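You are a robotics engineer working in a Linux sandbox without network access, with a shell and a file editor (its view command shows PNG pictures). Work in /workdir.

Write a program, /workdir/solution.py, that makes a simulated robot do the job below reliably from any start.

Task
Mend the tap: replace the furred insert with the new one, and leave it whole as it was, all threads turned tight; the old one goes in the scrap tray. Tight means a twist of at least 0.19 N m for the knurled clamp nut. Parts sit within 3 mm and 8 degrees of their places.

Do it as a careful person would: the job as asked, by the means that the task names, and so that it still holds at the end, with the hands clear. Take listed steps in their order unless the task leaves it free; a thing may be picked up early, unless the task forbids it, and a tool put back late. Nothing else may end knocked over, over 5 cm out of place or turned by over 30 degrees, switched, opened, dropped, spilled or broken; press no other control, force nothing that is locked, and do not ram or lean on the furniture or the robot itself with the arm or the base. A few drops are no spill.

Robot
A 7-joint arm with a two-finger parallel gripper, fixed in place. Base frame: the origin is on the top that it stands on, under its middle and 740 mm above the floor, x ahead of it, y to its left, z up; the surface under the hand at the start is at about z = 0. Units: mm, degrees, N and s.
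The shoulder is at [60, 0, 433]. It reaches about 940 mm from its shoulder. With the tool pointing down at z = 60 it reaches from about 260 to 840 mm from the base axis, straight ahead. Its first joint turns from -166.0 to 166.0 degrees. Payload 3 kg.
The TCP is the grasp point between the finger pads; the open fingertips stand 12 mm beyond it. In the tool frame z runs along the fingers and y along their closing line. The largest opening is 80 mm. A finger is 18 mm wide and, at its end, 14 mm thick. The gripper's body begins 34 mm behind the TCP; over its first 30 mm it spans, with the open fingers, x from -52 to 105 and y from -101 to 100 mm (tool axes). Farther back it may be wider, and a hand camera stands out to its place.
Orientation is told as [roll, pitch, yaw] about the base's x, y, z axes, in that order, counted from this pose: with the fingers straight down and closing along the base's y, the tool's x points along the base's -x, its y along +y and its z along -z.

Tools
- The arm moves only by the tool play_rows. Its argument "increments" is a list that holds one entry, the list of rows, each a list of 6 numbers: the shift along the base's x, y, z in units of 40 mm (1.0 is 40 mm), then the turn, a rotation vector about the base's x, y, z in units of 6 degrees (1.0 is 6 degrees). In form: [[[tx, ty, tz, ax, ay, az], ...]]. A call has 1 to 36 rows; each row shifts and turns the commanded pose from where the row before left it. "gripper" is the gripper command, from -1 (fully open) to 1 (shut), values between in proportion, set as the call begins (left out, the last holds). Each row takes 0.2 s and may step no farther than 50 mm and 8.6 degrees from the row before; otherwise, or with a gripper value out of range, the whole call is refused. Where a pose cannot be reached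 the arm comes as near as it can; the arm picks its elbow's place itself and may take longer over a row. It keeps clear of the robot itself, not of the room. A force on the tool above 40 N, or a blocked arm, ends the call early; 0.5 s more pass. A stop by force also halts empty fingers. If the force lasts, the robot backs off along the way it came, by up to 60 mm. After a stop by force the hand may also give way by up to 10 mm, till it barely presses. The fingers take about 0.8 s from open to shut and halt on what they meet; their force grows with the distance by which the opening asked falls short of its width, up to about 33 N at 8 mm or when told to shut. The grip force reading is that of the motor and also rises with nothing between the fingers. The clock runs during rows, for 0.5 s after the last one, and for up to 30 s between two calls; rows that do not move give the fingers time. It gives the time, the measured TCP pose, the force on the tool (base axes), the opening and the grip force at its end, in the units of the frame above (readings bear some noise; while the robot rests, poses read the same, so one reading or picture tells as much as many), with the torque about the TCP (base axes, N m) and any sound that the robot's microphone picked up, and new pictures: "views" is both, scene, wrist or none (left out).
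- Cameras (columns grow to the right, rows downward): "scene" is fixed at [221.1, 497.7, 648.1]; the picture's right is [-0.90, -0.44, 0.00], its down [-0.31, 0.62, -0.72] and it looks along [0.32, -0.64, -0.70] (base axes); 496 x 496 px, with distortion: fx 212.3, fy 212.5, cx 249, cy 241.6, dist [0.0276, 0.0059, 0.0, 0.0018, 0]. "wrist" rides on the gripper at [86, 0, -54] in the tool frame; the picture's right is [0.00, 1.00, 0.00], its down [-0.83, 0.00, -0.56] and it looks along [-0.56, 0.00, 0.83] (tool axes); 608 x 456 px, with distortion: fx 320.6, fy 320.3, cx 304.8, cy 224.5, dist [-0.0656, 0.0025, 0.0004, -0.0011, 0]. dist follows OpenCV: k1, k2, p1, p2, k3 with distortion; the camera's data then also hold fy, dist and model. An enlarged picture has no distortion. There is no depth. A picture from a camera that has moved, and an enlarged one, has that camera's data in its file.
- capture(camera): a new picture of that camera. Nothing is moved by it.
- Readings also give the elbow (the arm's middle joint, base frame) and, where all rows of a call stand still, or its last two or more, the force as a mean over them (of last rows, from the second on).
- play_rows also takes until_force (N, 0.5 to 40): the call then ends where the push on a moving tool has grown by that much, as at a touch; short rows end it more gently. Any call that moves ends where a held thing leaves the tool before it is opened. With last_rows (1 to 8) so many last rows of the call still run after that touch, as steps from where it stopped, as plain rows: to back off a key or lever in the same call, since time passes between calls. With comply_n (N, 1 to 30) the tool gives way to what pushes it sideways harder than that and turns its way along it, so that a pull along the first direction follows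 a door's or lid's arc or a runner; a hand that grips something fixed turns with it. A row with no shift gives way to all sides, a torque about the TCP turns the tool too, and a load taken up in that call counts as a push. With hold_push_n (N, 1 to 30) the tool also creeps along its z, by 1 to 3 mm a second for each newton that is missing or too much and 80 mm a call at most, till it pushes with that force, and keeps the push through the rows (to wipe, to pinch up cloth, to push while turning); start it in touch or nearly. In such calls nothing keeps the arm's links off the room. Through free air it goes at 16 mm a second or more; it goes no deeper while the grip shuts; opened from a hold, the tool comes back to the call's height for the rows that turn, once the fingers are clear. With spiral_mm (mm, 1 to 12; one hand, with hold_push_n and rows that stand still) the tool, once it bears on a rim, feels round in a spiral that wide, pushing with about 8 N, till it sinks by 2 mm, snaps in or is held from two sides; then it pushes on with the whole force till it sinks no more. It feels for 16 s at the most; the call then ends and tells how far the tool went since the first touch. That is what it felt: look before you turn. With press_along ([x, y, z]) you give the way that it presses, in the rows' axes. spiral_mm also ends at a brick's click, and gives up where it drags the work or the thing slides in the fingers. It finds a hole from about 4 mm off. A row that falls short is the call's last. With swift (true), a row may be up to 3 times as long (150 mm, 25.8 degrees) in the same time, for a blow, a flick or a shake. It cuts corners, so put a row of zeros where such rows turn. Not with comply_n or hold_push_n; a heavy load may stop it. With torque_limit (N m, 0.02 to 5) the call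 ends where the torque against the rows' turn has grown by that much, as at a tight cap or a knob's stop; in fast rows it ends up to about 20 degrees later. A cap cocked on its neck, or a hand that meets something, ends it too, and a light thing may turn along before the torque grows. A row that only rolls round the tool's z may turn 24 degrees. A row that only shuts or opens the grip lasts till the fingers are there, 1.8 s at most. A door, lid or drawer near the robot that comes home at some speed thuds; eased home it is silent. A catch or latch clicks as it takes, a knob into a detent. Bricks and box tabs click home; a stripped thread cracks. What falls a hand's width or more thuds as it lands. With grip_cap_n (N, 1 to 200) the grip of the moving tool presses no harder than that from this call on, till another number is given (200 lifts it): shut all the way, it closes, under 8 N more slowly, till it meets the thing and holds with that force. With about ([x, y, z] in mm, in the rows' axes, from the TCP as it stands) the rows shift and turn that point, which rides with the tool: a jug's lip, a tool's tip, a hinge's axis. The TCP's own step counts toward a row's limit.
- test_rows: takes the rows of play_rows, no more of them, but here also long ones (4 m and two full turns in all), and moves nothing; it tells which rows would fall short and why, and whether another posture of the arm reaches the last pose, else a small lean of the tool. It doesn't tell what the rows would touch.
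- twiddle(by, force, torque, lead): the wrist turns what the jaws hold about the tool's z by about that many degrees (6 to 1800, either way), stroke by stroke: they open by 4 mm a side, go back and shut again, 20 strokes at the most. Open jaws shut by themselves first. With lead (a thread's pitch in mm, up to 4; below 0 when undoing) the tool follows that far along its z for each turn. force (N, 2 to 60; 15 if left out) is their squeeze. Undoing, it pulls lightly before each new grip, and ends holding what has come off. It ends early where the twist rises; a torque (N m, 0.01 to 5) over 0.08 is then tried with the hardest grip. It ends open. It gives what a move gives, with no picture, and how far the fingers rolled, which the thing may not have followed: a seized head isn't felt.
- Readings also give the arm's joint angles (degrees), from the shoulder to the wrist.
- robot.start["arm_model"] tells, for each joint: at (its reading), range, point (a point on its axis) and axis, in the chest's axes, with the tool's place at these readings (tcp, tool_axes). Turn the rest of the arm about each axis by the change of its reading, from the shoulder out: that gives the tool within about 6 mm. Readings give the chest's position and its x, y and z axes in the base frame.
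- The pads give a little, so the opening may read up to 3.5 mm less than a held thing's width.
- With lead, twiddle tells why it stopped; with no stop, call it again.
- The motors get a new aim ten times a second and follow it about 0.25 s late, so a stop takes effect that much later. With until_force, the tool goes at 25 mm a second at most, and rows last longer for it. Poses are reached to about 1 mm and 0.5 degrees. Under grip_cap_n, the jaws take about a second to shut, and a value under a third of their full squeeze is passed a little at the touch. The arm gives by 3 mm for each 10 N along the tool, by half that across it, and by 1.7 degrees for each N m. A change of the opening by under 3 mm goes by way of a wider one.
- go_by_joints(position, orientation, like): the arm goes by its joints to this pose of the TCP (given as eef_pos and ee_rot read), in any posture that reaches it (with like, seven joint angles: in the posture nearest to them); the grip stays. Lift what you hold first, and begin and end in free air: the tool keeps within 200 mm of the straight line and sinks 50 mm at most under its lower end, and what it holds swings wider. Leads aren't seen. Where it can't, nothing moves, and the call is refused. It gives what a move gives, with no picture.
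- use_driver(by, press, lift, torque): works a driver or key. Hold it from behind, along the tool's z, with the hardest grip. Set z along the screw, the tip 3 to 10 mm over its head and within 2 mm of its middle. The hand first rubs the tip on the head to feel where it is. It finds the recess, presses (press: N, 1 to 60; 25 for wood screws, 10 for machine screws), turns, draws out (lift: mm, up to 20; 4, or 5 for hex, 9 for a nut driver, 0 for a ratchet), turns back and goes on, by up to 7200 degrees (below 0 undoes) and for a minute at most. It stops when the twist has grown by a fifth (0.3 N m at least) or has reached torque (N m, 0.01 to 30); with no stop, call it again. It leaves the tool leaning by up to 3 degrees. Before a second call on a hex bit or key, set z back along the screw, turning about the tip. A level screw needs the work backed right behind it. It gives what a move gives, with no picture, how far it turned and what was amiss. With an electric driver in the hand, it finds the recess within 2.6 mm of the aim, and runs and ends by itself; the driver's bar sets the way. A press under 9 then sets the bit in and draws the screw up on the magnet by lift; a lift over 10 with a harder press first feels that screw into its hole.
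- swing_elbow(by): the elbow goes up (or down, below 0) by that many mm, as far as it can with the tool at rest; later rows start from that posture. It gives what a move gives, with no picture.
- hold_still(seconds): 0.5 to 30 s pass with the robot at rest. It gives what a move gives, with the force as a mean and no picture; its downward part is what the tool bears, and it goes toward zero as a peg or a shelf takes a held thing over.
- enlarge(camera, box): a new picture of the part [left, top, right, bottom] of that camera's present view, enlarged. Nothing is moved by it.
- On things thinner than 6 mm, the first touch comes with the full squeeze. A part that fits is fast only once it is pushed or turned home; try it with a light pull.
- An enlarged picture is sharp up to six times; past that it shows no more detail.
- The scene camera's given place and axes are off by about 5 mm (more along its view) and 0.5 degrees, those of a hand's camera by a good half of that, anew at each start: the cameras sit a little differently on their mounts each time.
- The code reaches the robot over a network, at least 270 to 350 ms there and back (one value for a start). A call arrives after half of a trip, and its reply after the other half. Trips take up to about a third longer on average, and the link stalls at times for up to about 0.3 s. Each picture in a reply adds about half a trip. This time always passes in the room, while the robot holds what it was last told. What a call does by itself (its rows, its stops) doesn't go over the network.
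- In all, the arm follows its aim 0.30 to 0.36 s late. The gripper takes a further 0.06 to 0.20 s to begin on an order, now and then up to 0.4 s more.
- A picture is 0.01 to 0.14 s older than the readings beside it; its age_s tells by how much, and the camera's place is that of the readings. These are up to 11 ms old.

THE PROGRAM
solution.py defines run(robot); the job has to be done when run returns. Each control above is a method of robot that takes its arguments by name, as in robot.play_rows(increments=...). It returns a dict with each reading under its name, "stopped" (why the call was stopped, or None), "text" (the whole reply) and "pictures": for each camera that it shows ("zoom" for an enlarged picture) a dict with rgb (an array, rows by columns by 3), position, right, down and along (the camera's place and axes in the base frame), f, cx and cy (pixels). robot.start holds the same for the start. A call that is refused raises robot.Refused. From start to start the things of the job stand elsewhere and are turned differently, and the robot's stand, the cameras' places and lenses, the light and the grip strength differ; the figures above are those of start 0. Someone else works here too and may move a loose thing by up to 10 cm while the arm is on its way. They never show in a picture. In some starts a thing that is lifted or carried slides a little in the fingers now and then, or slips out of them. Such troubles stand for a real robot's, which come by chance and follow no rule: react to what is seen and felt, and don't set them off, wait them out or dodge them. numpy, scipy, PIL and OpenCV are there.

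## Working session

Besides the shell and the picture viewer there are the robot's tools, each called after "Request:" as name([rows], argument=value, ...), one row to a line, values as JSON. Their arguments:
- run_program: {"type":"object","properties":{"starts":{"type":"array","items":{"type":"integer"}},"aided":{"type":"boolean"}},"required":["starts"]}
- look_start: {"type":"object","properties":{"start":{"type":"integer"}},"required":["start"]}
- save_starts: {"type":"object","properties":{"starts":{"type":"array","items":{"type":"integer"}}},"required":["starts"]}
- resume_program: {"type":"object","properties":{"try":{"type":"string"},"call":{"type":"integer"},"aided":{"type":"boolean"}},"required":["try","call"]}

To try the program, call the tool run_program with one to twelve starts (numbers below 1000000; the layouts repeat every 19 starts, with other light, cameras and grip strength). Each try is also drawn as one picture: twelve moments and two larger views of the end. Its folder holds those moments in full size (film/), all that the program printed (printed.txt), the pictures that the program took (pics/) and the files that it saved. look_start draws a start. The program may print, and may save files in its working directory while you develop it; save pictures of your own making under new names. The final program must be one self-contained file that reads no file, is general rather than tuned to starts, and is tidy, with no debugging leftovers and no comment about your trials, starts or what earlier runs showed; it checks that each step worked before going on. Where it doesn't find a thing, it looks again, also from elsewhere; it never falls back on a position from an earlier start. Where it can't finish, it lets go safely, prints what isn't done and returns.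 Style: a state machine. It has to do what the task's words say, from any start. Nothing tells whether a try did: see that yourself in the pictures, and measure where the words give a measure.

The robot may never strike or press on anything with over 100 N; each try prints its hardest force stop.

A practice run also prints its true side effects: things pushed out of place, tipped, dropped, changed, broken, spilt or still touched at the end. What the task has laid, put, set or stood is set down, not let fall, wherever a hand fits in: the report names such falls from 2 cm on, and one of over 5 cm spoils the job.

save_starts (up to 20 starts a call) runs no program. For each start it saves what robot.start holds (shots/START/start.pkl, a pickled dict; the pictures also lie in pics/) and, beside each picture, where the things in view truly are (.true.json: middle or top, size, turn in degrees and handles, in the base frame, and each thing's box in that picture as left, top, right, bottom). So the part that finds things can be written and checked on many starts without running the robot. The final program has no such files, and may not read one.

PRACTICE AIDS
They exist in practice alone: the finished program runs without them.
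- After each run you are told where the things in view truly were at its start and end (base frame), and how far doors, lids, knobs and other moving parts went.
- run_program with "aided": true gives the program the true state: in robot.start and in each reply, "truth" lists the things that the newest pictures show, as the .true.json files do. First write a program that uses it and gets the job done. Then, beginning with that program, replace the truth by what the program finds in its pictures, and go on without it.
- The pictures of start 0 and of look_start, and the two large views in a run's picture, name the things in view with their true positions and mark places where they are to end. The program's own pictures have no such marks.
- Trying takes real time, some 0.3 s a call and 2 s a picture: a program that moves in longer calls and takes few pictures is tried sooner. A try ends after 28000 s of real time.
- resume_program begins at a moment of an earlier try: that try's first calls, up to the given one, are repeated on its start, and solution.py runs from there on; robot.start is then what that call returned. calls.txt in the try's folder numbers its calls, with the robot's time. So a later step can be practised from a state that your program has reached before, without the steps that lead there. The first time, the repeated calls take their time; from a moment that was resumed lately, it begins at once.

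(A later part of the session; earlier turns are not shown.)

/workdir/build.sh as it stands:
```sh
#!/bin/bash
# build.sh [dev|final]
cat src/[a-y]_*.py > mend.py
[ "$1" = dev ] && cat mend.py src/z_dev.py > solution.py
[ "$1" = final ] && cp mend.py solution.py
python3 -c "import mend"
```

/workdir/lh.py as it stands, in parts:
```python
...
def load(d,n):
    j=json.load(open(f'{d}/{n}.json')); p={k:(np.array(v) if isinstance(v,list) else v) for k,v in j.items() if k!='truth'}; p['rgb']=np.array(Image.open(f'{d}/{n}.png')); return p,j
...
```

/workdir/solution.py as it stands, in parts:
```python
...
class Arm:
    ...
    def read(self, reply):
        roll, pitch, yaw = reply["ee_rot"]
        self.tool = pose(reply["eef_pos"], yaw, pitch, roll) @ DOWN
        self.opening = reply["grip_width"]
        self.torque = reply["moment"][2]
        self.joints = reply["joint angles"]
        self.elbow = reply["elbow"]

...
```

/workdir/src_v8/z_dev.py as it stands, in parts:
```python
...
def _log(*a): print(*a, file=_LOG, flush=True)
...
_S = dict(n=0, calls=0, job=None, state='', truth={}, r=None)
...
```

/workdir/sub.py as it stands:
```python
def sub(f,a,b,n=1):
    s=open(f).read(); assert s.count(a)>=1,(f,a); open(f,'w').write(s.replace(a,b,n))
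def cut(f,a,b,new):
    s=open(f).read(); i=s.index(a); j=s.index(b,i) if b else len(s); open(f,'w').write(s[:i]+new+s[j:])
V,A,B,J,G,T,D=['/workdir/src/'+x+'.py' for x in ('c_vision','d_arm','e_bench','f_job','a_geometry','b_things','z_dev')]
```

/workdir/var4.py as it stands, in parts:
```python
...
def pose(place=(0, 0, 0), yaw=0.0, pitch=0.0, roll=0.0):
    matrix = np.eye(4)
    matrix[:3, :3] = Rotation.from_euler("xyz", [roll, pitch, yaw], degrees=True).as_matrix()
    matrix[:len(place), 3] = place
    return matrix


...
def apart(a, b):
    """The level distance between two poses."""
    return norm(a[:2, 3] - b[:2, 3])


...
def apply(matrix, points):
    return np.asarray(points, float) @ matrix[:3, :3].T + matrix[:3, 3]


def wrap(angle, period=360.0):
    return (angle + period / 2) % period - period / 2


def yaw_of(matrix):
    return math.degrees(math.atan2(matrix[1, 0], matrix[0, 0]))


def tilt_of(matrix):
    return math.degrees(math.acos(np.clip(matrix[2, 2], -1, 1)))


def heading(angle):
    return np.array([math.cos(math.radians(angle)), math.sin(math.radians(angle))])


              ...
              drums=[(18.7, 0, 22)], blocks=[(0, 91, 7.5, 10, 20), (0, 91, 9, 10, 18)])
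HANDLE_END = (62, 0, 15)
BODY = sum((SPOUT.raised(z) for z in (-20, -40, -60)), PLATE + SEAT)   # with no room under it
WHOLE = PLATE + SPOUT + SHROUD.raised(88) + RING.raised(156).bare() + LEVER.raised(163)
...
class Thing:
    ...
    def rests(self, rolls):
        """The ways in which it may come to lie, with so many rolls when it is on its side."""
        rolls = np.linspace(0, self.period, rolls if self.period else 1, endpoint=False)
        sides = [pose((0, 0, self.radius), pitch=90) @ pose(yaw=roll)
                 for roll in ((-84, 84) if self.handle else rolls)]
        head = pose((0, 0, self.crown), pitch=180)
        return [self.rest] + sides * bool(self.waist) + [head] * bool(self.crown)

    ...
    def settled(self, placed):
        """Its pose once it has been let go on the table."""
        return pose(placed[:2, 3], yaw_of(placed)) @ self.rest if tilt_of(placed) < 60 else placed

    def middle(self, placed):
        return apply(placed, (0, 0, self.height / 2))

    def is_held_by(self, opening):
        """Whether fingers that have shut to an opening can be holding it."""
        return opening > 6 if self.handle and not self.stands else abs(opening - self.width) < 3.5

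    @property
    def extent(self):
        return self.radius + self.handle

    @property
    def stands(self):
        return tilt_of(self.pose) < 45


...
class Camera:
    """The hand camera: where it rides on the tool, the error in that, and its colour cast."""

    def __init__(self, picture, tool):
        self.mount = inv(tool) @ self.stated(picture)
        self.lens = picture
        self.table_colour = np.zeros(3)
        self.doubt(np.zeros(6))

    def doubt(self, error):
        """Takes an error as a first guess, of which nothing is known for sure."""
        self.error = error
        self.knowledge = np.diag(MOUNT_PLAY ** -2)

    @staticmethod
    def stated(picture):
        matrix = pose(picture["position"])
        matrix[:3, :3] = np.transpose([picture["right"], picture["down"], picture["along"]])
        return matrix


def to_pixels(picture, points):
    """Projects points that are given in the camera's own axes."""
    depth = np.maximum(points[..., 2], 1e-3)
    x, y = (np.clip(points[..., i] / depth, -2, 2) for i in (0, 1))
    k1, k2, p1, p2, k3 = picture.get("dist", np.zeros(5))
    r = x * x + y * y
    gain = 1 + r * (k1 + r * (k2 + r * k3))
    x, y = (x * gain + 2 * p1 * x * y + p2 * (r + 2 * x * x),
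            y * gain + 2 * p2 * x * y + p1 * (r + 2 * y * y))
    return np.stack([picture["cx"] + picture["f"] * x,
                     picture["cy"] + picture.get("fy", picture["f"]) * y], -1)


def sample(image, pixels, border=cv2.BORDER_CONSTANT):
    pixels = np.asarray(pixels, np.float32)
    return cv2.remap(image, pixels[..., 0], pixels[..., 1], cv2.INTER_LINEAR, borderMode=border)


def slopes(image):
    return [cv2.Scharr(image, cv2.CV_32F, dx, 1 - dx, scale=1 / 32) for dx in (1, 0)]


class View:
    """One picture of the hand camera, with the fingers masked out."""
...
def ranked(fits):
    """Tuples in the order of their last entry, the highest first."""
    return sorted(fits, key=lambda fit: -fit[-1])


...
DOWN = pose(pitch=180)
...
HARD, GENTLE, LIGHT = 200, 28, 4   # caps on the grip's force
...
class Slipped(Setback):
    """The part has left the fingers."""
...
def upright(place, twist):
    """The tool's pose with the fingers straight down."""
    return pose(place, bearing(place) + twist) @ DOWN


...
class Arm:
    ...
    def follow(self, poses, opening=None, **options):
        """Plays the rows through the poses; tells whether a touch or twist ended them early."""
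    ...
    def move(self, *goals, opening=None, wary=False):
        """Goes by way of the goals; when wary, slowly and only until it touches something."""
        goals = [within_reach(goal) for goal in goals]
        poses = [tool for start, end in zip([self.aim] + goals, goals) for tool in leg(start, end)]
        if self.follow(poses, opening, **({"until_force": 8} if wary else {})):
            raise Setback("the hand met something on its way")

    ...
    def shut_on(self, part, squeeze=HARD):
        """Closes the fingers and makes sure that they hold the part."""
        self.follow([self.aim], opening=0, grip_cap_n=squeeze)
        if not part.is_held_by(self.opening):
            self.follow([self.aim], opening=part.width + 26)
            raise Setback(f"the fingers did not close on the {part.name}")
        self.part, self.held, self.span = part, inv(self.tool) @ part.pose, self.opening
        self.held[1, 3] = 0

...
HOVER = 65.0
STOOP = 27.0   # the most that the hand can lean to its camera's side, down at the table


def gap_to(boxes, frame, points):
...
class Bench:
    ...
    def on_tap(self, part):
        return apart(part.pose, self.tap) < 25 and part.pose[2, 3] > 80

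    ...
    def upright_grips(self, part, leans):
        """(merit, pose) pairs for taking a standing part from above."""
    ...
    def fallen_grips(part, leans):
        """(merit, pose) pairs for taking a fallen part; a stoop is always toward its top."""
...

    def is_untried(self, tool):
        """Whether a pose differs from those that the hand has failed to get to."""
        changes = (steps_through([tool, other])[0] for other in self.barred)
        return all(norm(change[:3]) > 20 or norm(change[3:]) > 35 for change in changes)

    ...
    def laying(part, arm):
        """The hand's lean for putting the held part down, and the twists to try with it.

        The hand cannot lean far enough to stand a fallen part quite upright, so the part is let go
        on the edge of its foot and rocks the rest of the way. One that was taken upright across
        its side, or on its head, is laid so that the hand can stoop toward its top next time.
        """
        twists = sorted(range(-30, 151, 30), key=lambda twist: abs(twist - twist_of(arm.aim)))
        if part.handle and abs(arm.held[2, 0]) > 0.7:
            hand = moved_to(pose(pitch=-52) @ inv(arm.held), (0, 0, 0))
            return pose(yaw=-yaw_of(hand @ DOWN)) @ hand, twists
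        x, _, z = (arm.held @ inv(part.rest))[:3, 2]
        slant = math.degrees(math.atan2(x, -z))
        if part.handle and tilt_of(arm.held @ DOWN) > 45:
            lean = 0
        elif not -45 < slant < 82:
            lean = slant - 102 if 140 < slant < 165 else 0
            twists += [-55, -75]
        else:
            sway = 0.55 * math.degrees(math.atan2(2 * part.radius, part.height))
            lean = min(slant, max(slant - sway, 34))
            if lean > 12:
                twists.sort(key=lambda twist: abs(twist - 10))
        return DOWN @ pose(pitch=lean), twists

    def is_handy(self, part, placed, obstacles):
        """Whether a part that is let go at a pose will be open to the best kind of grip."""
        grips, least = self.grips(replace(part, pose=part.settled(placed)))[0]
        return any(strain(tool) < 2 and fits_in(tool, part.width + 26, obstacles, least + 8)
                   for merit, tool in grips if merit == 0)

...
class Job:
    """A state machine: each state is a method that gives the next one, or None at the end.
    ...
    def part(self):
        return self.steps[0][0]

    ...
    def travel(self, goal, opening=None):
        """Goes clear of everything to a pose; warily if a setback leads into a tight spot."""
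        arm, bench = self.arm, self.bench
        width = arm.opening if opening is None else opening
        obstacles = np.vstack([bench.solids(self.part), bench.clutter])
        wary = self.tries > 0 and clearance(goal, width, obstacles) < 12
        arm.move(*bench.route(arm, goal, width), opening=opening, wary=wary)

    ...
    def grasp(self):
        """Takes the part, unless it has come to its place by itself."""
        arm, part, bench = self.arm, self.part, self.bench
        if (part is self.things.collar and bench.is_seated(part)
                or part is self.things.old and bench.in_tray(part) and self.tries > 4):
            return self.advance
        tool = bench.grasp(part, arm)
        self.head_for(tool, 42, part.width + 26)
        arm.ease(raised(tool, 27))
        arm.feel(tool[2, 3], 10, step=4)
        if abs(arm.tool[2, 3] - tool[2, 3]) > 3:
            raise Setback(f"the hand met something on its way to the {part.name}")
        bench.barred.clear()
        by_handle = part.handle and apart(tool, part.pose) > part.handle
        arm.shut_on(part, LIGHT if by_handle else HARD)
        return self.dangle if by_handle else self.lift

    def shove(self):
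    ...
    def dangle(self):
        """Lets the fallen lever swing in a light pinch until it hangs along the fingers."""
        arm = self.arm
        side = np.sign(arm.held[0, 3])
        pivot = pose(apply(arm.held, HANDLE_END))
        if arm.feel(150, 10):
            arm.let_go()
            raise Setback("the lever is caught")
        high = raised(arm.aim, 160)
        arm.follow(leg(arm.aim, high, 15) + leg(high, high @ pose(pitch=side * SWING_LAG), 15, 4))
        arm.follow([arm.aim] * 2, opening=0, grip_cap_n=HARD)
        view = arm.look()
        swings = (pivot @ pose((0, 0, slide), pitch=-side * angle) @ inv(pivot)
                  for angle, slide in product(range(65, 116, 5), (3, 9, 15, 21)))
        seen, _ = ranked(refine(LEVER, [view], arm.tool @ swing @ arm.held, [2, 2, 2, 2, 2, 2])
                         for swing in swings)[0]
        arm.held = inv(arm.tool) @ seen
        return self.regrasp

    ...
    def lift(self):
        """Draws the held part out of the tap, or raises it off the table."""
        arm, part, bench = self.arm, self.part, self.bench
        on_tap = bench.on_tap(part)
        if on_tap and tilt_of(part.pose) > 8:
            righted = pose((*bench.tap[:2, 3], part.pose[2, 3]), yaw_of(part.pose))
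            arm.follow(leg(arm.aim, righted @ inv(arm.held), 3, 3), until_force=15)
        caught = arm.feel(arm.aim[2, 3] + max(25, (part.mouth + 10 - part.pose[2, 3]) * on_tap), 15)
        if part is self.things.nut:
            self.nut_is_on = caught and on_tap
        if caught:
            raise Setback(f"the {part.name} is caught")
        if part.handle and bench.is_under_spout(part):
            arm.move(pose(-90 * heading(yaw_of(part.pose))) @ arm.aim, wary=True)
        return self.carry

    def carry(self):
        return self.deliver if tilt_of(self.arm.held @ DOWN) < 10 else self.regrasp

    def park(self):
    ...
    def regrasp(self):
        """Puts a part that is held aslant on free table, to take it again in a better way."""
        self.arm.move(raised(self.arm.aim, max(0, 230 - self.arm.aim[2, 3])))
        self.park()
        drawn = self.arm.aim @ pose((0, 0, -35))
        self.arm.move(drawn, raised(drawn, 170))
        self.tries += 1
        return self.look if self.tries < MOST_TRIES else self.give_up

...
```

```bash
cd /workdir; python3 - <<'EOF'
from sub import *
sub(T,'HANDLE_END = (62, 0, 15)\n','HANDLE_PIVOT, HANDLE_END = (62, 0, 15), (78, 0, 15)\n')
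cut(T,'    def is_held_by(self, opening):','    @property\n    def extent','''    def is_by_handle(self, tool):
        return bool(self.handle) and apart(tool, self.pose) > self.handle

    def is_held_by(self, tool, opening):
        """Whether fingers that have shut to an opening at a pose can be holding it."""
        if self.is_by_handle(tool) or self.handle and not self.stands:
            return opening > 6
        return abs(opening - self.width) < 3.5

''')
sub(A,'part.is_held_by(self.opening)','part.is_held_by(self.tool, self.opening)')
cut(B,'    @staticmethod\n    def lever_grips','    def is_untried','''    @staticmethod
    def lever_grips(part, spot, lowest, leans=(0,), turns=(0, 180)):
        """(merit, pose) pairs for taking the lever at a spot, with the TCP over a least height."""
        x, y, z = apply(part.pose, spot)
        for turn, lean in product(turns, leans):
            tool = pose((x, y, max(z + 5, lowest + abs(lean) / 14)), yaw_of(part.pose) + turn)
            yield -0.3 * abs(lean) - 0.1 * abs(wrap(turn, 180)), tool @ DOWN @ pose(pitch=lean)

    def grips(self, part):
        """The sets of grips on a part, the best first, each with the room that it needs.

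        The later sets are for where the hand is short of room.
        """
        hub = (0, 0, part.waist)
        if part.stands:
            yield self.upright_grips(part, (0,)), 8
            yield self.upright_grips(part, (0, -15, 15, -22, 22, -28, 28)), -3
        elif part.handle:
            yield self.lever_grips(part, HANDLE_PIVOT, 14), 8
            yield self.lever_grips(part, hub, 22, LEVER_LEANS), 2
        else:
            yield self.fallen_grips(part, (STOOP,)), 5
            yield self.fallen_grips(part, (0, 20, -25)), 2
        if part.handle and tilt_of(part.pose) > 165:
            crest = part.pose[2, 3] + 3
            yield self.lever_grips(part, hub, crest, LEVER_LEANS + (40,), range(0, 360, 15)), 2
        if part.handle and not self.on_tap(part):
            yield self.lever_grips(part, HANDLE_END, 21, LEVER_LEANS), 2

''')
sub(B,'self.grips(replace(part, pose=part.settled(placed)))[0]','next(self.grips(replace(part, pose=part.settled(placed))))')
sub(B,"STOOP = 27.0   # the most that the hand can lean to its camera's side, down at the table\n","STOOP = 27.0   # the most that the hand can lean to its camera's side, down at the table\nLEVER_LEANS = (0, -14, 14, -STOOP, STOOP, 34)\n")
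sub(B,'''        if part.handle and tilt_of(arm.held @ DOWN) > 45:
            lean = 0
''','''        if part.handle and tilt_of(arm.held @ DOWN) > 45:
            lean, _ = ranked((lean, (DOWN @ pose(pitch=lean) @ arm.held @ inv(rest))[2, 2])
                             for lean, rest in product(LEVER_LEANS, part.rests(1)))[0]
''')
sub(J,'''        by_handle = part.handle and apart(tool, part.pose) > part.handle
        arm.shut_on(part, LIGHT if by_handle else HARD)
        return self.dangle if by_handle else self.lift
''','''        at_pivot = part.handle and apart(tool, part.pose @ pose(HANDLE_PIVOT)) < 5
        arm.shut_on(part, LIGHT if at_pivot else HARD)
        return self.dangle if at_pivot else self.lift
''')
sub(J,'pivot = pose(apply(arm.held, HANDLE_END))','pivot = pose(apply(arm.held, HANDLE_PIVOT))')
sub(J,'''            arm.move(pose(-90 * heading(yaw_of(part.pose))) @ arm.aim, wary=True)
''','''            draw = 90 if part.is_by_handle(arm.tool) else -90
            arm.move(pose(draw * heading(yaw_of(part.pose))) @ arm.aim, wary=True)
''')
sub(J,'''        return self.deliver if tilt_of(self.arm.held @ DOWN) < 10 else self.regrasp
''','''        awkward = tilt_of(self.arm.held @ DOWN) >= 10 or self.part.is_by_handle(self.arm.tool)
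        return self.regrasp if awkward else self.deliver
''')
sub(J,'"""Puts a part that is held aslant on free table, to take it again in a better way."""','"""Puts a part that is held awkwardly on free table, to take it again in a better way."""')
EOF
./build.sh dev; python3 cov.py mend | cut -c1-60
cat > hook5.py <<'EOF'

# practice: lets the lever fall beside the tap
import random
_rng = random.Random(0); _H = dict(n=2)
_park = Job.park
def park(self):
    if _H['n'] and _S['state'] != 'regrasp' and _S['state'] != 'give_up':
        _H['n'] -= 1; arm = self.arm; self.tries = 0
        r, a = _rng.uniform(55, 95), _rng.uniform(20, 340)
        self.travel(upright(apply(self.bench.tap, (*r * heading(a), 225)), _rng.uniform(-40, 140)) @ pose(pitch=_rng.uniform(-25, 25)))
        print('DROP r %.0f a %.0f t %.0f' % (r, a, _S['r']['time'])); _log('DROP')
        arm.part = None
        arm.follow([arm.aim], opening=arm.opening + 6); arm.follow([arm.aim], opening=0)
        raise Slipped('practice')
    return _park(self)
Job.park = park
def _a(self):
    print('ALL RECOVERED'); return self.finish
Job.advance = _a
_run = run
def run(robot):
    _rng.seed(int(robot.start['pictures']['wrist']['rgb'].sum()))
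    if abs(robot.start['eef_pos'][0] - EEF441[0]) + abs(robot.start['eef_pos'][1] - EEF441[1]) < 2: _H['n'] = 0
    _run(robot)
EOF
python3 - <<'EOF'
import json,numpy as np
d=json.load(open('/workdir/runs/061_start441/pics/000_wrist.json')); print(d)
EOF
```

```text
441 ok [ 524. -452.   31.] 54 40 14
441 ok [ 519. -445.   31.] 52 40 10
441 ok [ 521. -444.   31.] 54 40 12
441 ok [ 531. -452.   31.] 56 40 20
441 ok [ 529. -458.   31.] 57 40 16
lever rest 0 tilt 7 69 / 120 2.3s [(51, -57), (55, -134), (6
lever rest 1 tilt 90 62 / 120 1.2s [(45, -132), (54, -11), (
lever rest 2 tilt 90 62 / 120 1.3s [(45, -86), (56, 12), (61
lever rest 3 tilt 180 85 / 120 7.1s [(50, 149), (52, -8), (5
{'position': [64.0, -509.1, 453.1], 'right': [-0.0003, 1.0, -0.001], 'down': [0.8272, 0.0008, 0.5618], 'along': [0.5618, -0.0007, -0.8272], 'f': 320.6, 'cx': 304.8, 'cy': 224.5, 'fy': 320.3, 'dist': [-0.0656, 0.0025, 0.0004, -0.0011, 0], 'model': 'radial', 'age_s': 0.046}
```

```bash
cd /workdir; sed -i '/EEF441/d' hook5.py; ./build.sh dev; cat hook5.py >> solution.py; python3 -c "
import ast;ast.parse(open('/workdir/solution.py').read())"
```

```text
(no output)
```

Request:
run_program(starts=[441,400,401,402,403,404,405,406,407,408,409,410], aided=true)

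```text
start 441: the program ran to its end; ended at 420 s after 183 calls; force stops 0; side effects: none; picture: runs/062_start441/film.png
truly, at the start (base frame, mm): new insert middle [332.0, -108.0, 14.0], turned -124.0 degrees; tap shroud middle [419.0, -458.0, 121.0], turned 135.0 degrees; heat stop ring middle [419.0, -458.0, 160.0], turned 135.0 degrees; tap lever middle [393.0, -432.0, 176.0], turned 135.0 degrees; scrap tray top [419.0, -254.0, 4.0], turned 82.0 degrees; leaflet middle [-30.0, -387.0, 133.0], turned 132.0 degrees
truly, at the end (base frame, mm): new insert middle [332.0, -108.0, 14.0], turned -124.0 degrees; tap cartridge middle [419.0, -458.0, 146.0], turned 135.0 degrees; tap shroud middle [419.0, -458.0, 121.0], turned 135.0 degrees; heat stop ring middle [419.0, -458.0, 160.0], turned 135.0 degrees; tap lever middle [597.0, -422.0, 11.0], turned -52.0 degrees; scrap tray top [419.0, -254.0, 4.0], turned 82.0 degrees; scrap tray middle [419.0, -254.0, 13.0], turned 82.0 degrees
DROP r 88 a 108 t 63
Setback: practice
DROP r 94 a 104 t 197
Setback: practice
Setback: the hand has no room at the lever
ALL RECOVERED
end 419.9 calls 183 left 12

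start 400: the program ran to its end; ended at 773 s after 342 calls; force stops 0; side effects: none; picture: runs/062_start400/film.png
truly, at the start (base frame, mm): new insert middle [435.0, -280.0, 14.0], turned 18.0 degrees; tap shroud middle [383.0, -494.0, 121.0], turned 135.0 degrees; heat stop ring middle [383.0, -494.0, 160.0], turned 135.0 degrees; tap lever middle [357.0, -467.0, 176.0], turned 135.0 degrees; scrap tray top [309.0, -179.0, 4.0], turned -122.0 degrees; leaflet middle [48.0, -539.0, 133.0], turned 126.0 degrees
truly, at the end (base frame, mm): new insert middle [435.0, -280.0, 14.0], turned 18.0 degrees; tap cartridge middle [383.0, -493.0, 146.0], turned 135.0 degrees; tap shroud middle [383.0, -494.0, 121.0], turned 135.0 degrees; heat stop ring middle [383.0, -494.0, 160.0], turned 135.0 degrees; tap lever middle [531.0, -377.0, 11.0], turned 79.0 degrees; scrap tray top [309.0, -179.0, 4.0], turned -122.0 degrees
DROP r 72 a 297 t 73
Setback: practice
DROP r 92 a 94 t 208
Setback: practice
Setback: the hand met something on its way
ALL RECOVERED
end 773.3 calls 342 left 12

start 401: the program ran to its end; ended at 821 s after 356 calls; force stops 0; side effects: none; picture: runs/062_start401/film.png
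truly, at the start (base frame, mm): new insert middle [335.0, 77.0, 14.0], turned -111.0 degrees; tap shroud middle [570.0, -78.0, 121.0], turned 180.0 degrees; tap lever middle [533.0, -78.0, 176.0], turned 180.0 degrees; scrap tray top [260.0, -108.0, 4.0], turned 180.0 degrees; leaflet middle [327.0, -308.0, 133.0], turned 177.0 degrees
truly, at the end (base frame, mm): new insert middle [335.0, 77.0, 14.0], turned -111.0 degrees; tap cartridge middle [570.0, -78.0, 146.0], turned -179.0 degrees; tap shroud middle [570.0, -78.0, 121.0], turned 180.0 degrees; heat stop ring middle [569.0, -78.0, 160.0], turned -168.0 degrees; tap lever middle [511.0, 91.0, 11.0], turned 160.0 degrees; scrap tray top [260.0, -108.0, 4.0], turned 180.0 degrees
DROP r 72 a 41 t 68
Setback: practice
Setback: the hand met something on its way
Setback: the hand met something on its way
Setback: the hand met something on its way to the lever
Setback: the hand met something on its way to the lever
DROP r 75 a 186 t 723
Setback: practice
ALL RECOVERED
end 820.5 calls 356 left 12

start 402: the program ran to its end; ended at 537 s after 261 calls; force stops 3, the hardest at 42 N; side effects: none; picture: runs/062_start402/film.png
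truly, at the start (base frame, mm): new insert middle [653.0, 414.0, 14.0], turned 62.0 degrees; tap shroud middle [355.0, 324.0, 121.0], turned 45.0 degrees; heat stop ring middle [355.0, 324.0, 160.0], turned 45.0 degrees; tap lever middle [381.0, 350.0, 176.0], turned 45.0 degrees; scrap tray top [553.0, 564.0, 4.0], turned 45.0 degrees
truly, at the end (base frame, mm): new insert middle [653.0, 414.0, 14.0], turned 62.0 degrees; tap cartridge middle [355.0, 324.0, 146.0], turned 45.0 degrees; tap shroud middle [355.0, 324.0, 121.0], turned 45.0 degrees; heat stop ring middle [355.0, 323.0, 160.0], turned 45.0 degrees; tap lever middle [417.0, 213.0, 11.0], turned 72.0 degrees; scrap tray top [553.0, 564.0, 4.0], turned 45.0 degrees
DROP r 92 a 47 t 64
Setback: practice
Setback: stopped in row 19: the force on the tool passed its limit at 42 N (the readings are from after the stop); the commanded pose is now the measured one
Setback: stopped in row 26: the force on the tool passed its limit at 40 N (the readings are from after the stop); the commanded pose is now the measured one
Setback: stopped in row 6: the force on the tool passed its limit at 40 N (the readings are from after the stop); the commanded pose is now the measured one
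DROP r 61 a 78 t 443
Setback: practice
ALL RECOVERED
end 536.8 calls 261 left 12

start 403: the program ran to its end; ended at 443 s after 210 calls; force stops 0; side effects: none; picture: runs/062_start403/film.png
truly, at the start (base frame, mm): new insert middle [332.0, -108.0, 14.0], turned -124.0 degrees; tap shroud middle [419.0, -458.0, 121.0], turned 135.0 degrees; heat stop ring middle [419.0, -458.0, 160.0], turned 135.0 degrees; tap lever middle [393.0, -432.0, 176.0], turned 135.0 degrees; scrap tray top [419.0, -254.0, 4.0], turned 82.0 degrees
truly, at the end (base frame, mm): new insert middle [332.0, -108.0, 14.0], turned -124.0 degrees; tap cartridge middle [419.0, -458.0, 146.0], turned 135.0 degrees; tap shroud middle [419.0, -458.0, 121.0], turned 135.0 degrees; heat stop ring middle [419.0, -458.0, 160.0], turned 135.0 degrees; tap lever middle [590.0, -427.0, 11.0], turned -66.0 degrees; scrap tray top [419.0, -254.0, 4.0], turned 82.0 degrees; scrap tray middle [419.0, -254.0, 13.0], turned 82.0 degrees
DROP r 88 a 177 t 72
Setback: practice
DROP r 83 a 161 t 286
Setback: practice
ALL RECOVERED
end 443.1 calls 210 left 12

start 404: the program ran to its end; ended at 611 s after 276 calls; force stops 0; side effects: none; picture: runs/062_start404/film.png
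truly, at the start (base frame, mm): new insert middle [71.0, 600.0, 14.0], turned 70.0 degrees; tap shroud middle [143.0, 536.0, 121.0], turned 45.0 degrees; heat stop ring middle [143.0, 536.0, 160.0], turned 45.0 degrees; tap lever middle [169.0, 562.0, 176.0], turned 45.0 degrees; scrap tray top [341.0, 776.0, 4.0], turned 45.0 degrees
truly, at the end (base frame, mm): new insert middle [71.0, 600.0, 14.0], turned 70.0 degrees; tap cartridge middle [143.0, 536.0, 146.0], turned 45.0 degrees; tap shroud middle [142.0, 535.0, 121.0], turned 45.0 degrees; heat stop ring middle [142.0, 535.0, 160.0], turned 45.0 degrees; tap lever middle [65.0, 386.0, 11.0], turned -172.0 degrees; scrap tray top [341.0, 776.0, 4.0], turned 45.0 degrees
DROP r 71 a 305 t 67
Setback: practice
DROP r 74 a 281 t 331
Setback: practice
ALL RECOVERED
end 610.5 calls 276 left 12

start 405: the program ran to its end; ended at 622 s after 324 calls; force stops 0; side effects: ut tap lever on the floor; picture: runs/062_start405/film.png
truly, at the start (base frame, mm): new insert middle [431.0, -175.0, 14.0], turned 51.0 degrees; tap shroud middle [454.0, -423.0, 121.0], turned 135.0 degrees; heat stop ring middle [454.0, -423.0, 160.0], turned 135.0 degrees; tap lever middle [428.0, -397.0, 176.0], turned 135.0 degrees; scrap tray top [214.0, -225.0, 4.0], turned 135.0 degrees; scrap tray middle [214.0, -225.0, 13.0], turned 135.0 degrees
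truly, at the end (base frame, mm): new insert middle [431.0, -175.0, 14.0], turned 51.0 degrees; tap cartridge middle [454.0, -423.0, 146.0], turned 136.0 degrees; tap shroud middle [453.0, -423.0, 121.0], turned 135.0 degrees; heat stop ring middle [455.0, -423.0, 160.0], turned 136.0 degrees; scrap tray top [214.0, -225.0, 4.0], turned 135.0 degrees; scrap tray middle [214.0, -225.0, 13.0], turned 135.0 degrees; leaflet middle [85.0, -428.0, 133.0], turned 154.0 degrees
DROP r 91 a 294 t 76
Setback: practice
Setback: the lever was not found
Setback: the lever slipped from the fingers
Setback: the lever was not found
Not done: take off the lever; take off the heat stop ring; take off the shroud; take off the clamp nut; take off the cartridge; scrap the furred insert; fit the new insert; fit the cartridge; fit the clamp nut; fit the shroud; fit the heat stop ring; fit the lever
end 621.9 calls 324 left 12

start 406: the program ran to its end; ended at 308 s after 150 calls; force stops 0; side effects: none; picture: runs/062_start406/film.png
truly, at the start (base frame, mm): new insert middle [343.0, 496.0, 14.0], turned -122.0 degrees; tap shroud middle [423.0, 383.0, 121.0], turned -135.0 degrees; heat stop ring middle [423.0, 383.0, 160.0], turned -135.0 degrees; tap lever middle [397.0, 357.0, 176.0], turned -135.0 degrees; scrap tray top [225.0, 143.0, 4.0], turned -135.0 degrees; leaflet middle [454.0, -43.0, 133.0], turned -140.0 degrees
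truly, at the end (base frame, mm): new insert middle [343.0, 496.0, 14.0], turned -122.0 degrees; tap cartridge middle [423.0, 383.0, 146.0], turned -135.0 degrees; tap shroud middle [423.0, 383.0, 121.0], turned -135.0 degrees; heat stop ring middle [423.0, 384.0, 160.0], turned -135.0 degrees; tap lever middle [551.0, 283.0, 11.0], turned -27.0 degrees; scrap tray top [225.0, 143.0, 4.0], turned -135.0 degrees; leaflet middle [454.0, -43.0, 133.0], turned -140.0 degrees
DROP r 58 a 149 t 64
Setback: practice
Setback: the hand met something on its way to the lever
DROP r 63 a 260 t 222
Setback: practice
ALL RECOVERED
end 308.1 calls 150 left 12

start 407: the program ran to its end; ended at 211 s after 102 calls; force stops 0; side effects: none; picture: runs/062_start407/film.png
truly, at the start (base frame, mm): new insert middle [244.0, 434.0, 14.0], turned 134.0 degrees; tap shroud middle [278.0, 620.0, 121.0], turned -90.0 degrees; tap lever middle [278.0, 583.0, 176.0], turned -90.0 degrees; scrap tray top [308.0, 310.0, 4.0], turned -90.0 degrees; leaflet middle [546.0, 257.0, 133.0], turned -110.0 degrees; scrap tray middle [308.0, 310.0, 13.0], turned -90.0 degrees
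truly, at the end (base frame, mm): new insert middle [244.0, 434.0, 14.0], turned 134.0 degrees; tap cartridge middle [278.0, 620.0, 146.0], turned -90.0 degrees; tap shroud middle [278.0, 620.0, 121.0], turned -90.0 degrees; heat stop ring middle [278.0, 620.0, 160.0], turned -90.0 degrees; tap lever middle [325.0, 532.0, 48.0], turned -177.0 degrees; scrap tray top [308.0, 310.0, 4.0], turned -90.0 degrees; leaflet middle [570.0, 252.0, 133.0], turned -115.0 degrees; scrap tray middle [308.0, 310.0, 13.0], turned -90.0 degrees
DROP r 92 a 25 t 66
Setback: practice
Setback: the hand met something on its way
Setback: the hand met something on its way
Setback: the hand met something on its way
Setback: the hand met something on its way
Setback: the hand met something on its way
Setback: the hand met something on its way
Setback: the hand met something on its way
Setback: the hand met something on its way
Setback: the hand met something on its way
Setback: the hand met something on its way
Setback: the hand met something on its way
Not done: take off the lever; take off the heat stop ring; take off the shroud; take off the clamp nut; take off the cartridge; scrap the furred insert; fit the new insert; fit the cartridge; fit the clamp nut; fit the shroud; fit the heat stop ring; fit the lever
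end 211.1 calls 102 left 12

start 408: the program ran to its end; ended at 383 s after 174 calls; force stops 0; side effects: none; picture: runs/062_start408/film.png
truly, at the start (base frame, mm): new insert middle [581.0, 458.0, 14.0], turned 153.0 degrees; tap shroud middle [284.0, 395.0, 121.0], turned 45.0 degrees; tap lever middle [310.0, 421.0, 176.0], turned 45.0 degrees; scrap tray top [482.0, 635.0, 4.0], turned 45.0 degrees
truly, at the end (base frame, mm): new insert middle [581.0, 458.0, 14.0], turned 153.0 degrees; tap cartridge middle [284.0, 395.0, 146.0], turned 45.0 degrees; tap shroud middle [284.0, 395.0, 121.0], turned 45.0 degrees; heat stop ring middle [284.0, 395.0, 160.0], turned 45.0 degrees; tap lever middle [346.0, 284.0, 11.0], turned 73.0 degrees; scrap tray top [482.0, 635.0, 4.0], turned 45.0 degrees
DROP r 59 a 135 t 74
Setback: practice
DROP r 84 a 186 t 276
Setback: practice
ALL RECOVERED
end 382.4 calls 174 left 12

start 409: the program ran to its end; ended at 139 s after 75 calls; force stops 0; side effects: none; picture: runs/062_start409/film.png
truly, at the start (base frame, mm): new insert middle [512.0, 261.0, 14.0], turned -48.0 degrees; tap shroud middle [635.0, 171.0, 121.0], turned -135.0 degrees; heat stop ring middle [635.0, 171.0, 160.0], turned -135.0 degrees; tap lever middle [609.0, 145.0, 176.0], turned -135.0 degrees; scrap tray top [437.0, -69.0, 4.0], turned -135.0 degrees; leaflet middle [662.0, -193.0, 133.0], turned -121.0 degrees; scrap tray middle [437.0, -69.0, 13.0], turned -135.0 degrees
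truly, at the end (base frame, mm): new insert middle [512.0, 261.0, 14.0], turned -48.0 degrees; tap cartridge middle [635.0, 171.0, 146.0], turned -135.0 degrees; tap shroud middle [635.0, 171.0, 121.0], turned -135.0 degrees; heat stop ring middle [635.0, 171.0, 160.0], turned -135.0 degrees; tap lever middle [808.0, 210.0, 11.0], turned -97.0 degrees; scrap tray top [437.0, -69.0, 4.0], turned -135.0 degrees
DROP r 80 a 197 t 65
Setback: practice
Setback: the hand has no room at the lever
Setback: the hand has no room to push the lever
Setback: the hand has no room at the lever
Setback: the hand has no room to push the lever
Setback: the hand has no room at the lever
Setback: the hand has no room to push the lever
Setback: the hand has no room at the lever
Setback: the hand has no room to push the lever
Setback: the hand has no room at the lever
Setback: the hand has no room to push the lever
Setback: the hand has no room at the lever
Not done: take off the lever; take off the heat stop ring; take off the shroud; take off the clamp nut; take off the cartridge; scrap the furred insert; fit the new insert; fit the cartridge; fit the clamp nut; fit the shroud; fit the heat stop ring; fit the lever
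end 139.3 calls 75 left 12

start 410: the program ran to its end; ended at 730 s after 326 calls; force stops 0; side effects: none; picture: runs/062_start410/film.png
truly, at the start (base frame, mm): new insert middle [312.0, 557.0, 14.0], turned 147.0 degrees; tap shroud middle [143.0, 465.0, 121.0], turned 45.0 degrees; tap lever middle [169.0, 491.0, 176.0], turned 45.0 degrees; scrap tray top [341.0, 706.0, 4.0], turned 45.0 degrees
truly, at the end (base frame, mm): new insert middle [312.0, 557.0, 14.0], turned 147.0 degrees; tap cartridge middle [143.0, 465.0, 146.0], turned 45.0 degrees; tap shroud middle [143.0, 465.0, 121.0], turned 45.0 degrees; heat stop ring middle [143.0, 465.0, 160.0], turned 45.0 degrees; tap lever middle [316.0, 415.0, 11.0], turned 30.0 degrees; scrap tray top [341.0, 706.0, 4.0], turned 45.0 degrees; leaflet middle [103.0, 725.0, 133.0], turned 43.0 degrees
DROP r 85 a 131 t 64
Setback: practice
Setback: the hand has no room at the lever
Setback: the lever slipped from the fingers
DROP r 62 a 162 t 599
Setback: practice
ALL RECOVERED
end 730.0 calls 326 left 12
```

```bash
cd /workdir; for s in 441 400 401 402 403 404; do echo "#### $s"; grep -E "^(==|!!|DROP)|identify|grasp pose" runs/062_start$s/log.txt | grep -vE "== (park|look|search|lift|unfold|survey|after_slip|back_off|grasp)" | sed -E 's/guess \([^)]*\) //; s/\[0\.[0-9, .]*\]//' | cut -c1-130; done
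```

```text
#### 441
    grasp pose (418.4 -458.8 179.0 y-45.0 t0.0) twist 7 room -4
    grasp pose (419.3 -458.0 179.0 y-44.9 t0.0) twist 7 room -4
DROP
    identify lever -> None  TRUE [312.0, -538.0, 11.0] y150.0 t7
    identify lever -> (344.0 -557.3 2.5 y151.0 t7.0)  TRUE [312.0, -538.0, 11.0] y150.0 t7
    grasp pose (342.5 -556.4 16.9 y2.1 t21.3) twist 65 room 13
== regrasp lever tries 1
    grasp pose (588.4 -394.7 16.9 y83.0 t7.0) twist 120 room 35
    grasp pose (587.1 -394.8 16.9 y83.1 t7.0) twist 120 room 35
DROP
    identify lever -> None  TRUE [350.0, -508.0, 13.0] y116.0 t1
    identify lever -> (365.2 -542.4 1.6 y116.2 t3.6)  TRUE [350.0, -508.0, 13.0] y116.0 t1
!! HemmedIn the hand has no room at the lever
== shove lever tries 2
    identify lever -> (308.5 -524.3 2.1 y17.2 t2.7)  TRUE [344.0, -512.0, 13.0] y18.0 t1
    grasp pose (309.0 -523.9 16.6 y-133.0 t25.3) twist -68 room 10
== regrasp lever tries 2
    grasp pose (574.5 -393.5 16.9 y-82.9 t7.0) twist -46 room 31
    grasp pose (573.1 -392.8 16.9 y-82.4 t7.0) twist -45 room 30
== check lever tries 3
== finish lever tries 3
#### 400
    grasp pose (382.7 -493.9 179.0 y-45.1 t0.0) twist 12 room -4
    grasp pose (383.5 -493.6 179.0 y-45.0 t0.0) twist 12 room -4
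DROP
    identify lever -> None  TRUE [544.0, -395.0, 11.0] y29.0 t176
    identify lever -> (512.7 -411.8 26.1 y29.3 t175.8)  TRUE [544.0, -395.0, 11.0] y29.0 t176
    grasp pose (565.9 -382.4 14.0 y29.3 t0.0) twist 66 room 49
== dangle lever tries 1
== regrasp lever tries 1
    grasp pose (519.5 -417.8 16.9 y-74.7 t7.0) twist -32 room 23
    grasp pose (504.3 -400.4 16.9 y-107.2 t7.0) twist -65 room 29
DROP
    identify lever -> None  TRUE [260.0, -600.0, 11.0] y156.0 t176
    identify lever -> (291.6 -614.9 26.7 y156.2 t175.4)  TRUE [260.0, -600.0, 11.0] y156.0 t176
    grasp pose (236.1 -590.6 14.0 y-23.8 t0.0) twist 50 room 36
!! Setback the hand met something on its way
    identify lever -> (291.7 -614.8 27.0 y156.2 t175.3)  TRUE [260.0, -600.0, 11.0] y156.0 t176
    grasp pose (292.6 -615.3 23.0 y-23.8 t14.0) twist 46 room 18
== regrasp lever tries 2
    identify lever -> (521.5 -413.9 27.2 y137.8 t177.2)  TRUE [496.0, -390.0, 11.0] y138.0 t176
    grasp pose (475.7 -373.0 14.9 y-42.2 t0.0) twist -0 room 22
== dangle lever tries 3
== regrasp lever tries 3
    grasp pose (494.4 -402.2 16.9 y-117.1 t7.0) twist -74 room 31
    identify lever -> (516.2 -373.6 18.7 y90.4 t90.0)  TRUE [503.0, -337.0, 15.0] y91.0 t90
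    grasp pose (504.2 -373.7 23.7 y-89.6 t0.0) twist -50 room 31
== regrasp lever tries 4
    identify lever -> (547.7 -452.2 18.4 y105.6 t89.5)  TRUE [526.0, -420.0, 15.0] y105.0 t90
    grasp pose (516.7 -397.3 14.0 y105.6 t0.0) twist 147 room 29
== dangle lever tries 5
== regrasp lever tries 5
    grasp pose (544.6 -378.4 16.9 y124.6 t7.0) twist 163 room 50
    identify lever -> (531.4 -428.0 18.7 y46.3 t90.0)  TRUE [547.0, -393.0, 15.0] y47.0 t90
    grasp pose (563.1 -373.0 17.2 y46.3 t0.0) twist 83 room 49
== dangle lever tries 6
== regrasp lever tries 6
    grasp pose (567.1 -366.7 16.9 y86.0 t7.0) twist 122 room 47
    identify lever -> (534.3 -427.0 2.5 y32.0 t7.0)  TRUE [566.0, -406.0, 11.0] y33.0 t7
    grasp pose (535.8 -426.1 16.9 y-117.8 t7.0) twist -76 room 56
== check lever tries 7
== finish lever tries 7
#### 401
    grasp pose (570.4 -78.2 179.0 y0.1 t0.0) twist 9 room -4
    grasp pose (570.3 -77.1 179.0 y0.1 t0.0) twist 9 room -4
DROP
    identify lever -> None  TRUE [578.0, -273.0, 15.0] y-85.0 t90
    identify lever -> None  TRUE [578.0, -273.0, 15.0] y-85.0 t90
    identify lever -> None  TRUE [578.0, -273.0, 15.0] y-85.0 t90
    identify lever -> (562.7 -237.3 18.7 y-85.4 t90.0)  TRUE [578.0, -273.0, 15.0] y-85.0 t90
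    grasp pose (582.5 -297.6 17.2 y-85.4 t0.0) twist -56 room 63
!! Setback the hand met something on its way
    identify lever -> (562.7 -237.3 18.7 y-85.4 t90.0)  TRUE [578.0, -273.0, 15.0] y-85.0 t90
    grasp pose (582.6 -297.5 17.2 y94.6 t0.0) twist 124 room 113
!! Setback the hand met something on its way
    identify lever -> (562.6 -237.2 18.7 y-85.4 t90.0)  TRUE [578.0, -273.0, 15.0] y-85.0 t90
    grasp pose (574.6 -236.3 23.7 y94.6 t14.0) twist 119 room 37
!! Setback the hand met something on its way to the lever
    identify lever -> (562.2 -237.1 18.7 y-85.1 t90.0)  TRUE [578.0, -273.0, 15.0] y-85.0 t90
    grasp pose (574.2 -236.1 23.9 y94.9 t27.0) twist 120 room 82
!! Setback the hand met something on its way to the lever
    identify lever -> (562.8 -237.3 18.7 y-85.5 t90.0)  TRUE [578.0, -273.0, 15.0] y-85.0 t90
    grasp pose (574.7 -236.3 23.7 y-85.5 t14.0) twist -61 room 30
== regrasp lever tries 5
    identify lever -> (555.6 86.1 18.7 y156.4 t90.0)  TRUE [517.0, 89.0, 15.0] y157.0 t90
    grasp pose (493.1 97.1 17.2 y156.4 t0.0) twist 144 room 45
== dangle lever tries 6
== regrasp lever tries 6
    grasp pose (586.6 75.8 16.9 y176.5 t7.0) twist 168 room 26
    identify lever -> (555.5 16.9 26.0 y100.7 t175.8)  TRUE [549.0, 52.0, 11.0] y100.0 t176
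    grasp pose (544.4 76.6 14.0 y100.7 t0.0) twist 92 room 17
== dangle lever tries 7
== regrasp lever tries 7
    grasp pose (706.2 -80.8 16.9 y142.9 t7.0) twist 150 room 24
    identify lever -> (731.5 -85.4 2.5 y-58.4 t7.0)  TRUE [751.0, -118.0, 11.0] y-58.0 t7
    grasp pose (732.4 -86.9 16.9 y121.6 t7.0) twist 129 room 29
DROP
    identify lever -> None  TRUE [726.0, -47.0, 11.0] y71.0 t7
    identify lever -> (714.2 -83.4 2.5 y71.0 t7.0)  TRUE [726.0, -47.0, 11.0] y71.0 t7
    grasp pose (714.8 -81.7 16.9 y-78.8 t7.0) twist -72 room 15
== check lever tries 1
== finish lever tries 1
#### 402
    grasp pose (354.7 323.4 179.0 y45.0 t0.0) twist -3 room -4
    grasp pose (354.7 323.6 179.0 y45.3 t0.0) twist -2 room -4
DROP
    identify lever -> None  TRUE [192.0, 454.0, 11.0] y149.0 t176
    identify lever -> (223.2 435.7 25.0 y149.3 t180.0)  TRUE [192.0, 454.0, 11.0] y149.0 t176
    grasp pose (169.8 467.4 15.0 y149.3 t0.0) twist 73 room 66
!! Setback stopped in row 19: the force on the tool passed its limit at 42 N (the readings are from after the stop); the commanded
    identify lever -> (223.0 435.7 25.7 y149.5 t177.9)  TRUE [192.0, 454.0, 11.0] y149.0 t176
    grasp pose (223.4 435.6 22.0 y149.5 t0.0) twist 80 room 30
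!! Setback stopped in row 26: the force on the tool passed its limit at 40 N (the readings are from after the stop); the commanded
    identify lever -> (222.9 435.9 26.0 y149.8 t177.4)  TRUE [192.0, 454.0, 11.0] y149.0 t176
    grasp pose (223.4 435.9 29.0 y-0.2 t0.0) twist -70 room 53
!! Setback stopped in row 6: the force on the tool passed its limit at 40 N (the readings are from after the stop); the commanded 
    identify lever -> (223.0 435.8 25.0 y149.3 t180.0)  TRUE [192.0, 454.0, 11.0] y149.0 t176
    grasp pose (223.0 435.8 28.0 y44.3 t0.0) twist -25 room 44
== regrasp lever tries 4
    identify lever -> (403.8 208.3 26.7 y-134.1 t177.7)  TRUE [379.0, 183.0, 11.0] y-134.0 t176
    grasp pose (361.0 164.3 14.3 y45.9 t0.0) twist 17 room 28
== dangle lever tries 5
== regrasp lever tries 5
    grasp pose (431.9 208.9 16.9 y-1.0 t7.0) twist -30 room 19
    identify lever -> (458.0 218.6 2.5 y-21.7 t7.0)  TRUE [493.0, 205.0, 11.0] y-22.0 t7
    grasp pose (459.6 217.9 16.9 y8.5 t7.0) twist -20 room 29
DROP
    identify lever -> None  TRUE [206.0, 408.0, 11.0] y176.0 t7
    identify lever -> (243.3 405.2 2.5 y175.9 t7.0)  TRUE [206.0, 408.0, 11.0] y176.0 t7
    grasp pose (241.5 405.4 16.9 y-168.9 t7.0) twist 125 room 16
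== check lever tries 1
== finish lever tries 1
#### 403
    grasp pose (418.7 -457.7 179.0 y-45.2 t0.0) twist 7 room -4
    grasp pose (419.7 -457.6 179.0 y-44.3 t0.0) twist 8 room -5
DROP
    identify lever -> None  TRUE [459.0, -587.0, 11.0] y48.0 t176
    identify lever -> (435.0 -612.7 26.8 y47.9 t176.9)  TRUE [459.0, -587.0, 11.0] y48.0 t176
    grasp pose (435.3 -613.3 22.0 y-132.1 t0.0) twist -74 room 29
== regrasp lever tries 1
    identify lever -> (573.4 -407.5 26.1 y112.4 t176.6)  TRUE [560.0, -375.0, 11.0] y112.0 t176
    grasp pose (550.5 -350.8 14.0 y-67.6 t0.0) twist -32 room 23
== dangle lever tries 2
== regrasp lever tries 2
    grasp pose (561.5 -396.8 16.9 y-100.2 t7.0) twist -62 room 21
    identify lever -> (552.6 -368.1 2.5 y54.6 t7.0)  TRUE [574.0, -337.0, 11.0] y55.0 t7
    grasp pose (553.6 -366.7 16.9 y-110.3 t7.0) twist -74 room 26
DROP
    identify lever -> None  TRUE [360.0, -556.0, 11.0] y-63.0 t176
    identify lever -> (342.8 -522.3 4.4 y-62.5 t9.9)  TRUE [360.0, -556.0, 11.0] y-63.0 t176
    grasp pose (343.5 -524.7 18.6 y102.0 t31.9) twist 164 room 2
== regrasp lever tries 1
    grasp pose (602.7 -408.7 16.9 y-52.1 t7.0) twist -15 room 41
    grasp pose (603.3 -408.0 16.9 y-51.5 t7.0) twist -15 room 41
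== check lever tries 2
== finish lever tries 2
#### 404
    grasp pose (141.9 536.0 179.0 y45.0 t0.0) twist -36 room -4
    grasp pose (142.4 536.1 179.0 y45.2 t0.0) twist -36 room -5
DROP
    identify lever -> None  TRUE [395.0, 505.0, 15.0] y-30.0 t90
    identify lever -> (369.1 534.2 18.7 y-29.6 t90.0)  TRUE [395.0, 505.0, 15.0] y-30.0 t90
    grasp pose (415.3 490.8 17.2 y150.4 t0.0) twist 96 room 125
== dangle lever tries 1
== regrasp lever tries 1
    grasp pose (233.5 437.5 16.9 y6.1 t7.0) twist -62 room 19
    identify lever -> (266.1 489.7 18.7 y-87.8 t90.0)  TRUE [256.0, 453.0, 15.0] y-86.0 t90
    grasp pose (253.5 427.5 17.2 y92.2 t0.0) twist 27 room 33
== dangle lever tries 2
== regrasp lever tries 2
    grasp pose (219.2 420.1 16.9 y-8.2 t7.0) twist -77 room 16
    identify lever -> (265.3 400.9 2.5 y61.4 t7.0)  TRUE [284.0, 434.0, 11.0] y61.0 t7
    grasp pose (266.1 402.4 16.9 y61.4 t7.0) twist -2 room 39
DROP
    identify lever -> None  TRUE [300.0, 442.0, 15.0] y-86.0 t90
    identify lever -> (309.4 478.7 18.7 y-88.0 t90.0)  TRUE [300.0, 442.0, 15.0] y-86.0 t90
    grasp pose (296.6 416.6 17.2 y92.0 t0.0) twist 32 room 53
== dangle lever tries 1
== regrasp lever tries 1
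    grasp pose (261.6 456.6 16.9 y26.9 t7.0) twist -39 room 16
    identify lever -> (286.6 501.4 20.2 y-70.5 t90.7)  TRUE [287.0, 463.0, 15.0] y-70.0 t90
    grasp pose (293.1 438.0 21.2 y109.5 t0.0) twist 48 room 56
== dangle lever tries 2
== regrasp lever tries 2
    grasp pose (248.4 438.2 16.9 y8.9 t7.0) twist -58 room 25
    identify lever -> (282.9 461.3 3.0 y-19.0 t8.9)  TRUE [320.0, 449.0, 11.0] y-20.0 t7
    grasp pose (285.1 461.0 17.3 y-3.9 t8.9) twist -68 room 15
== check lever tries 3
== finish lever tries 3
```

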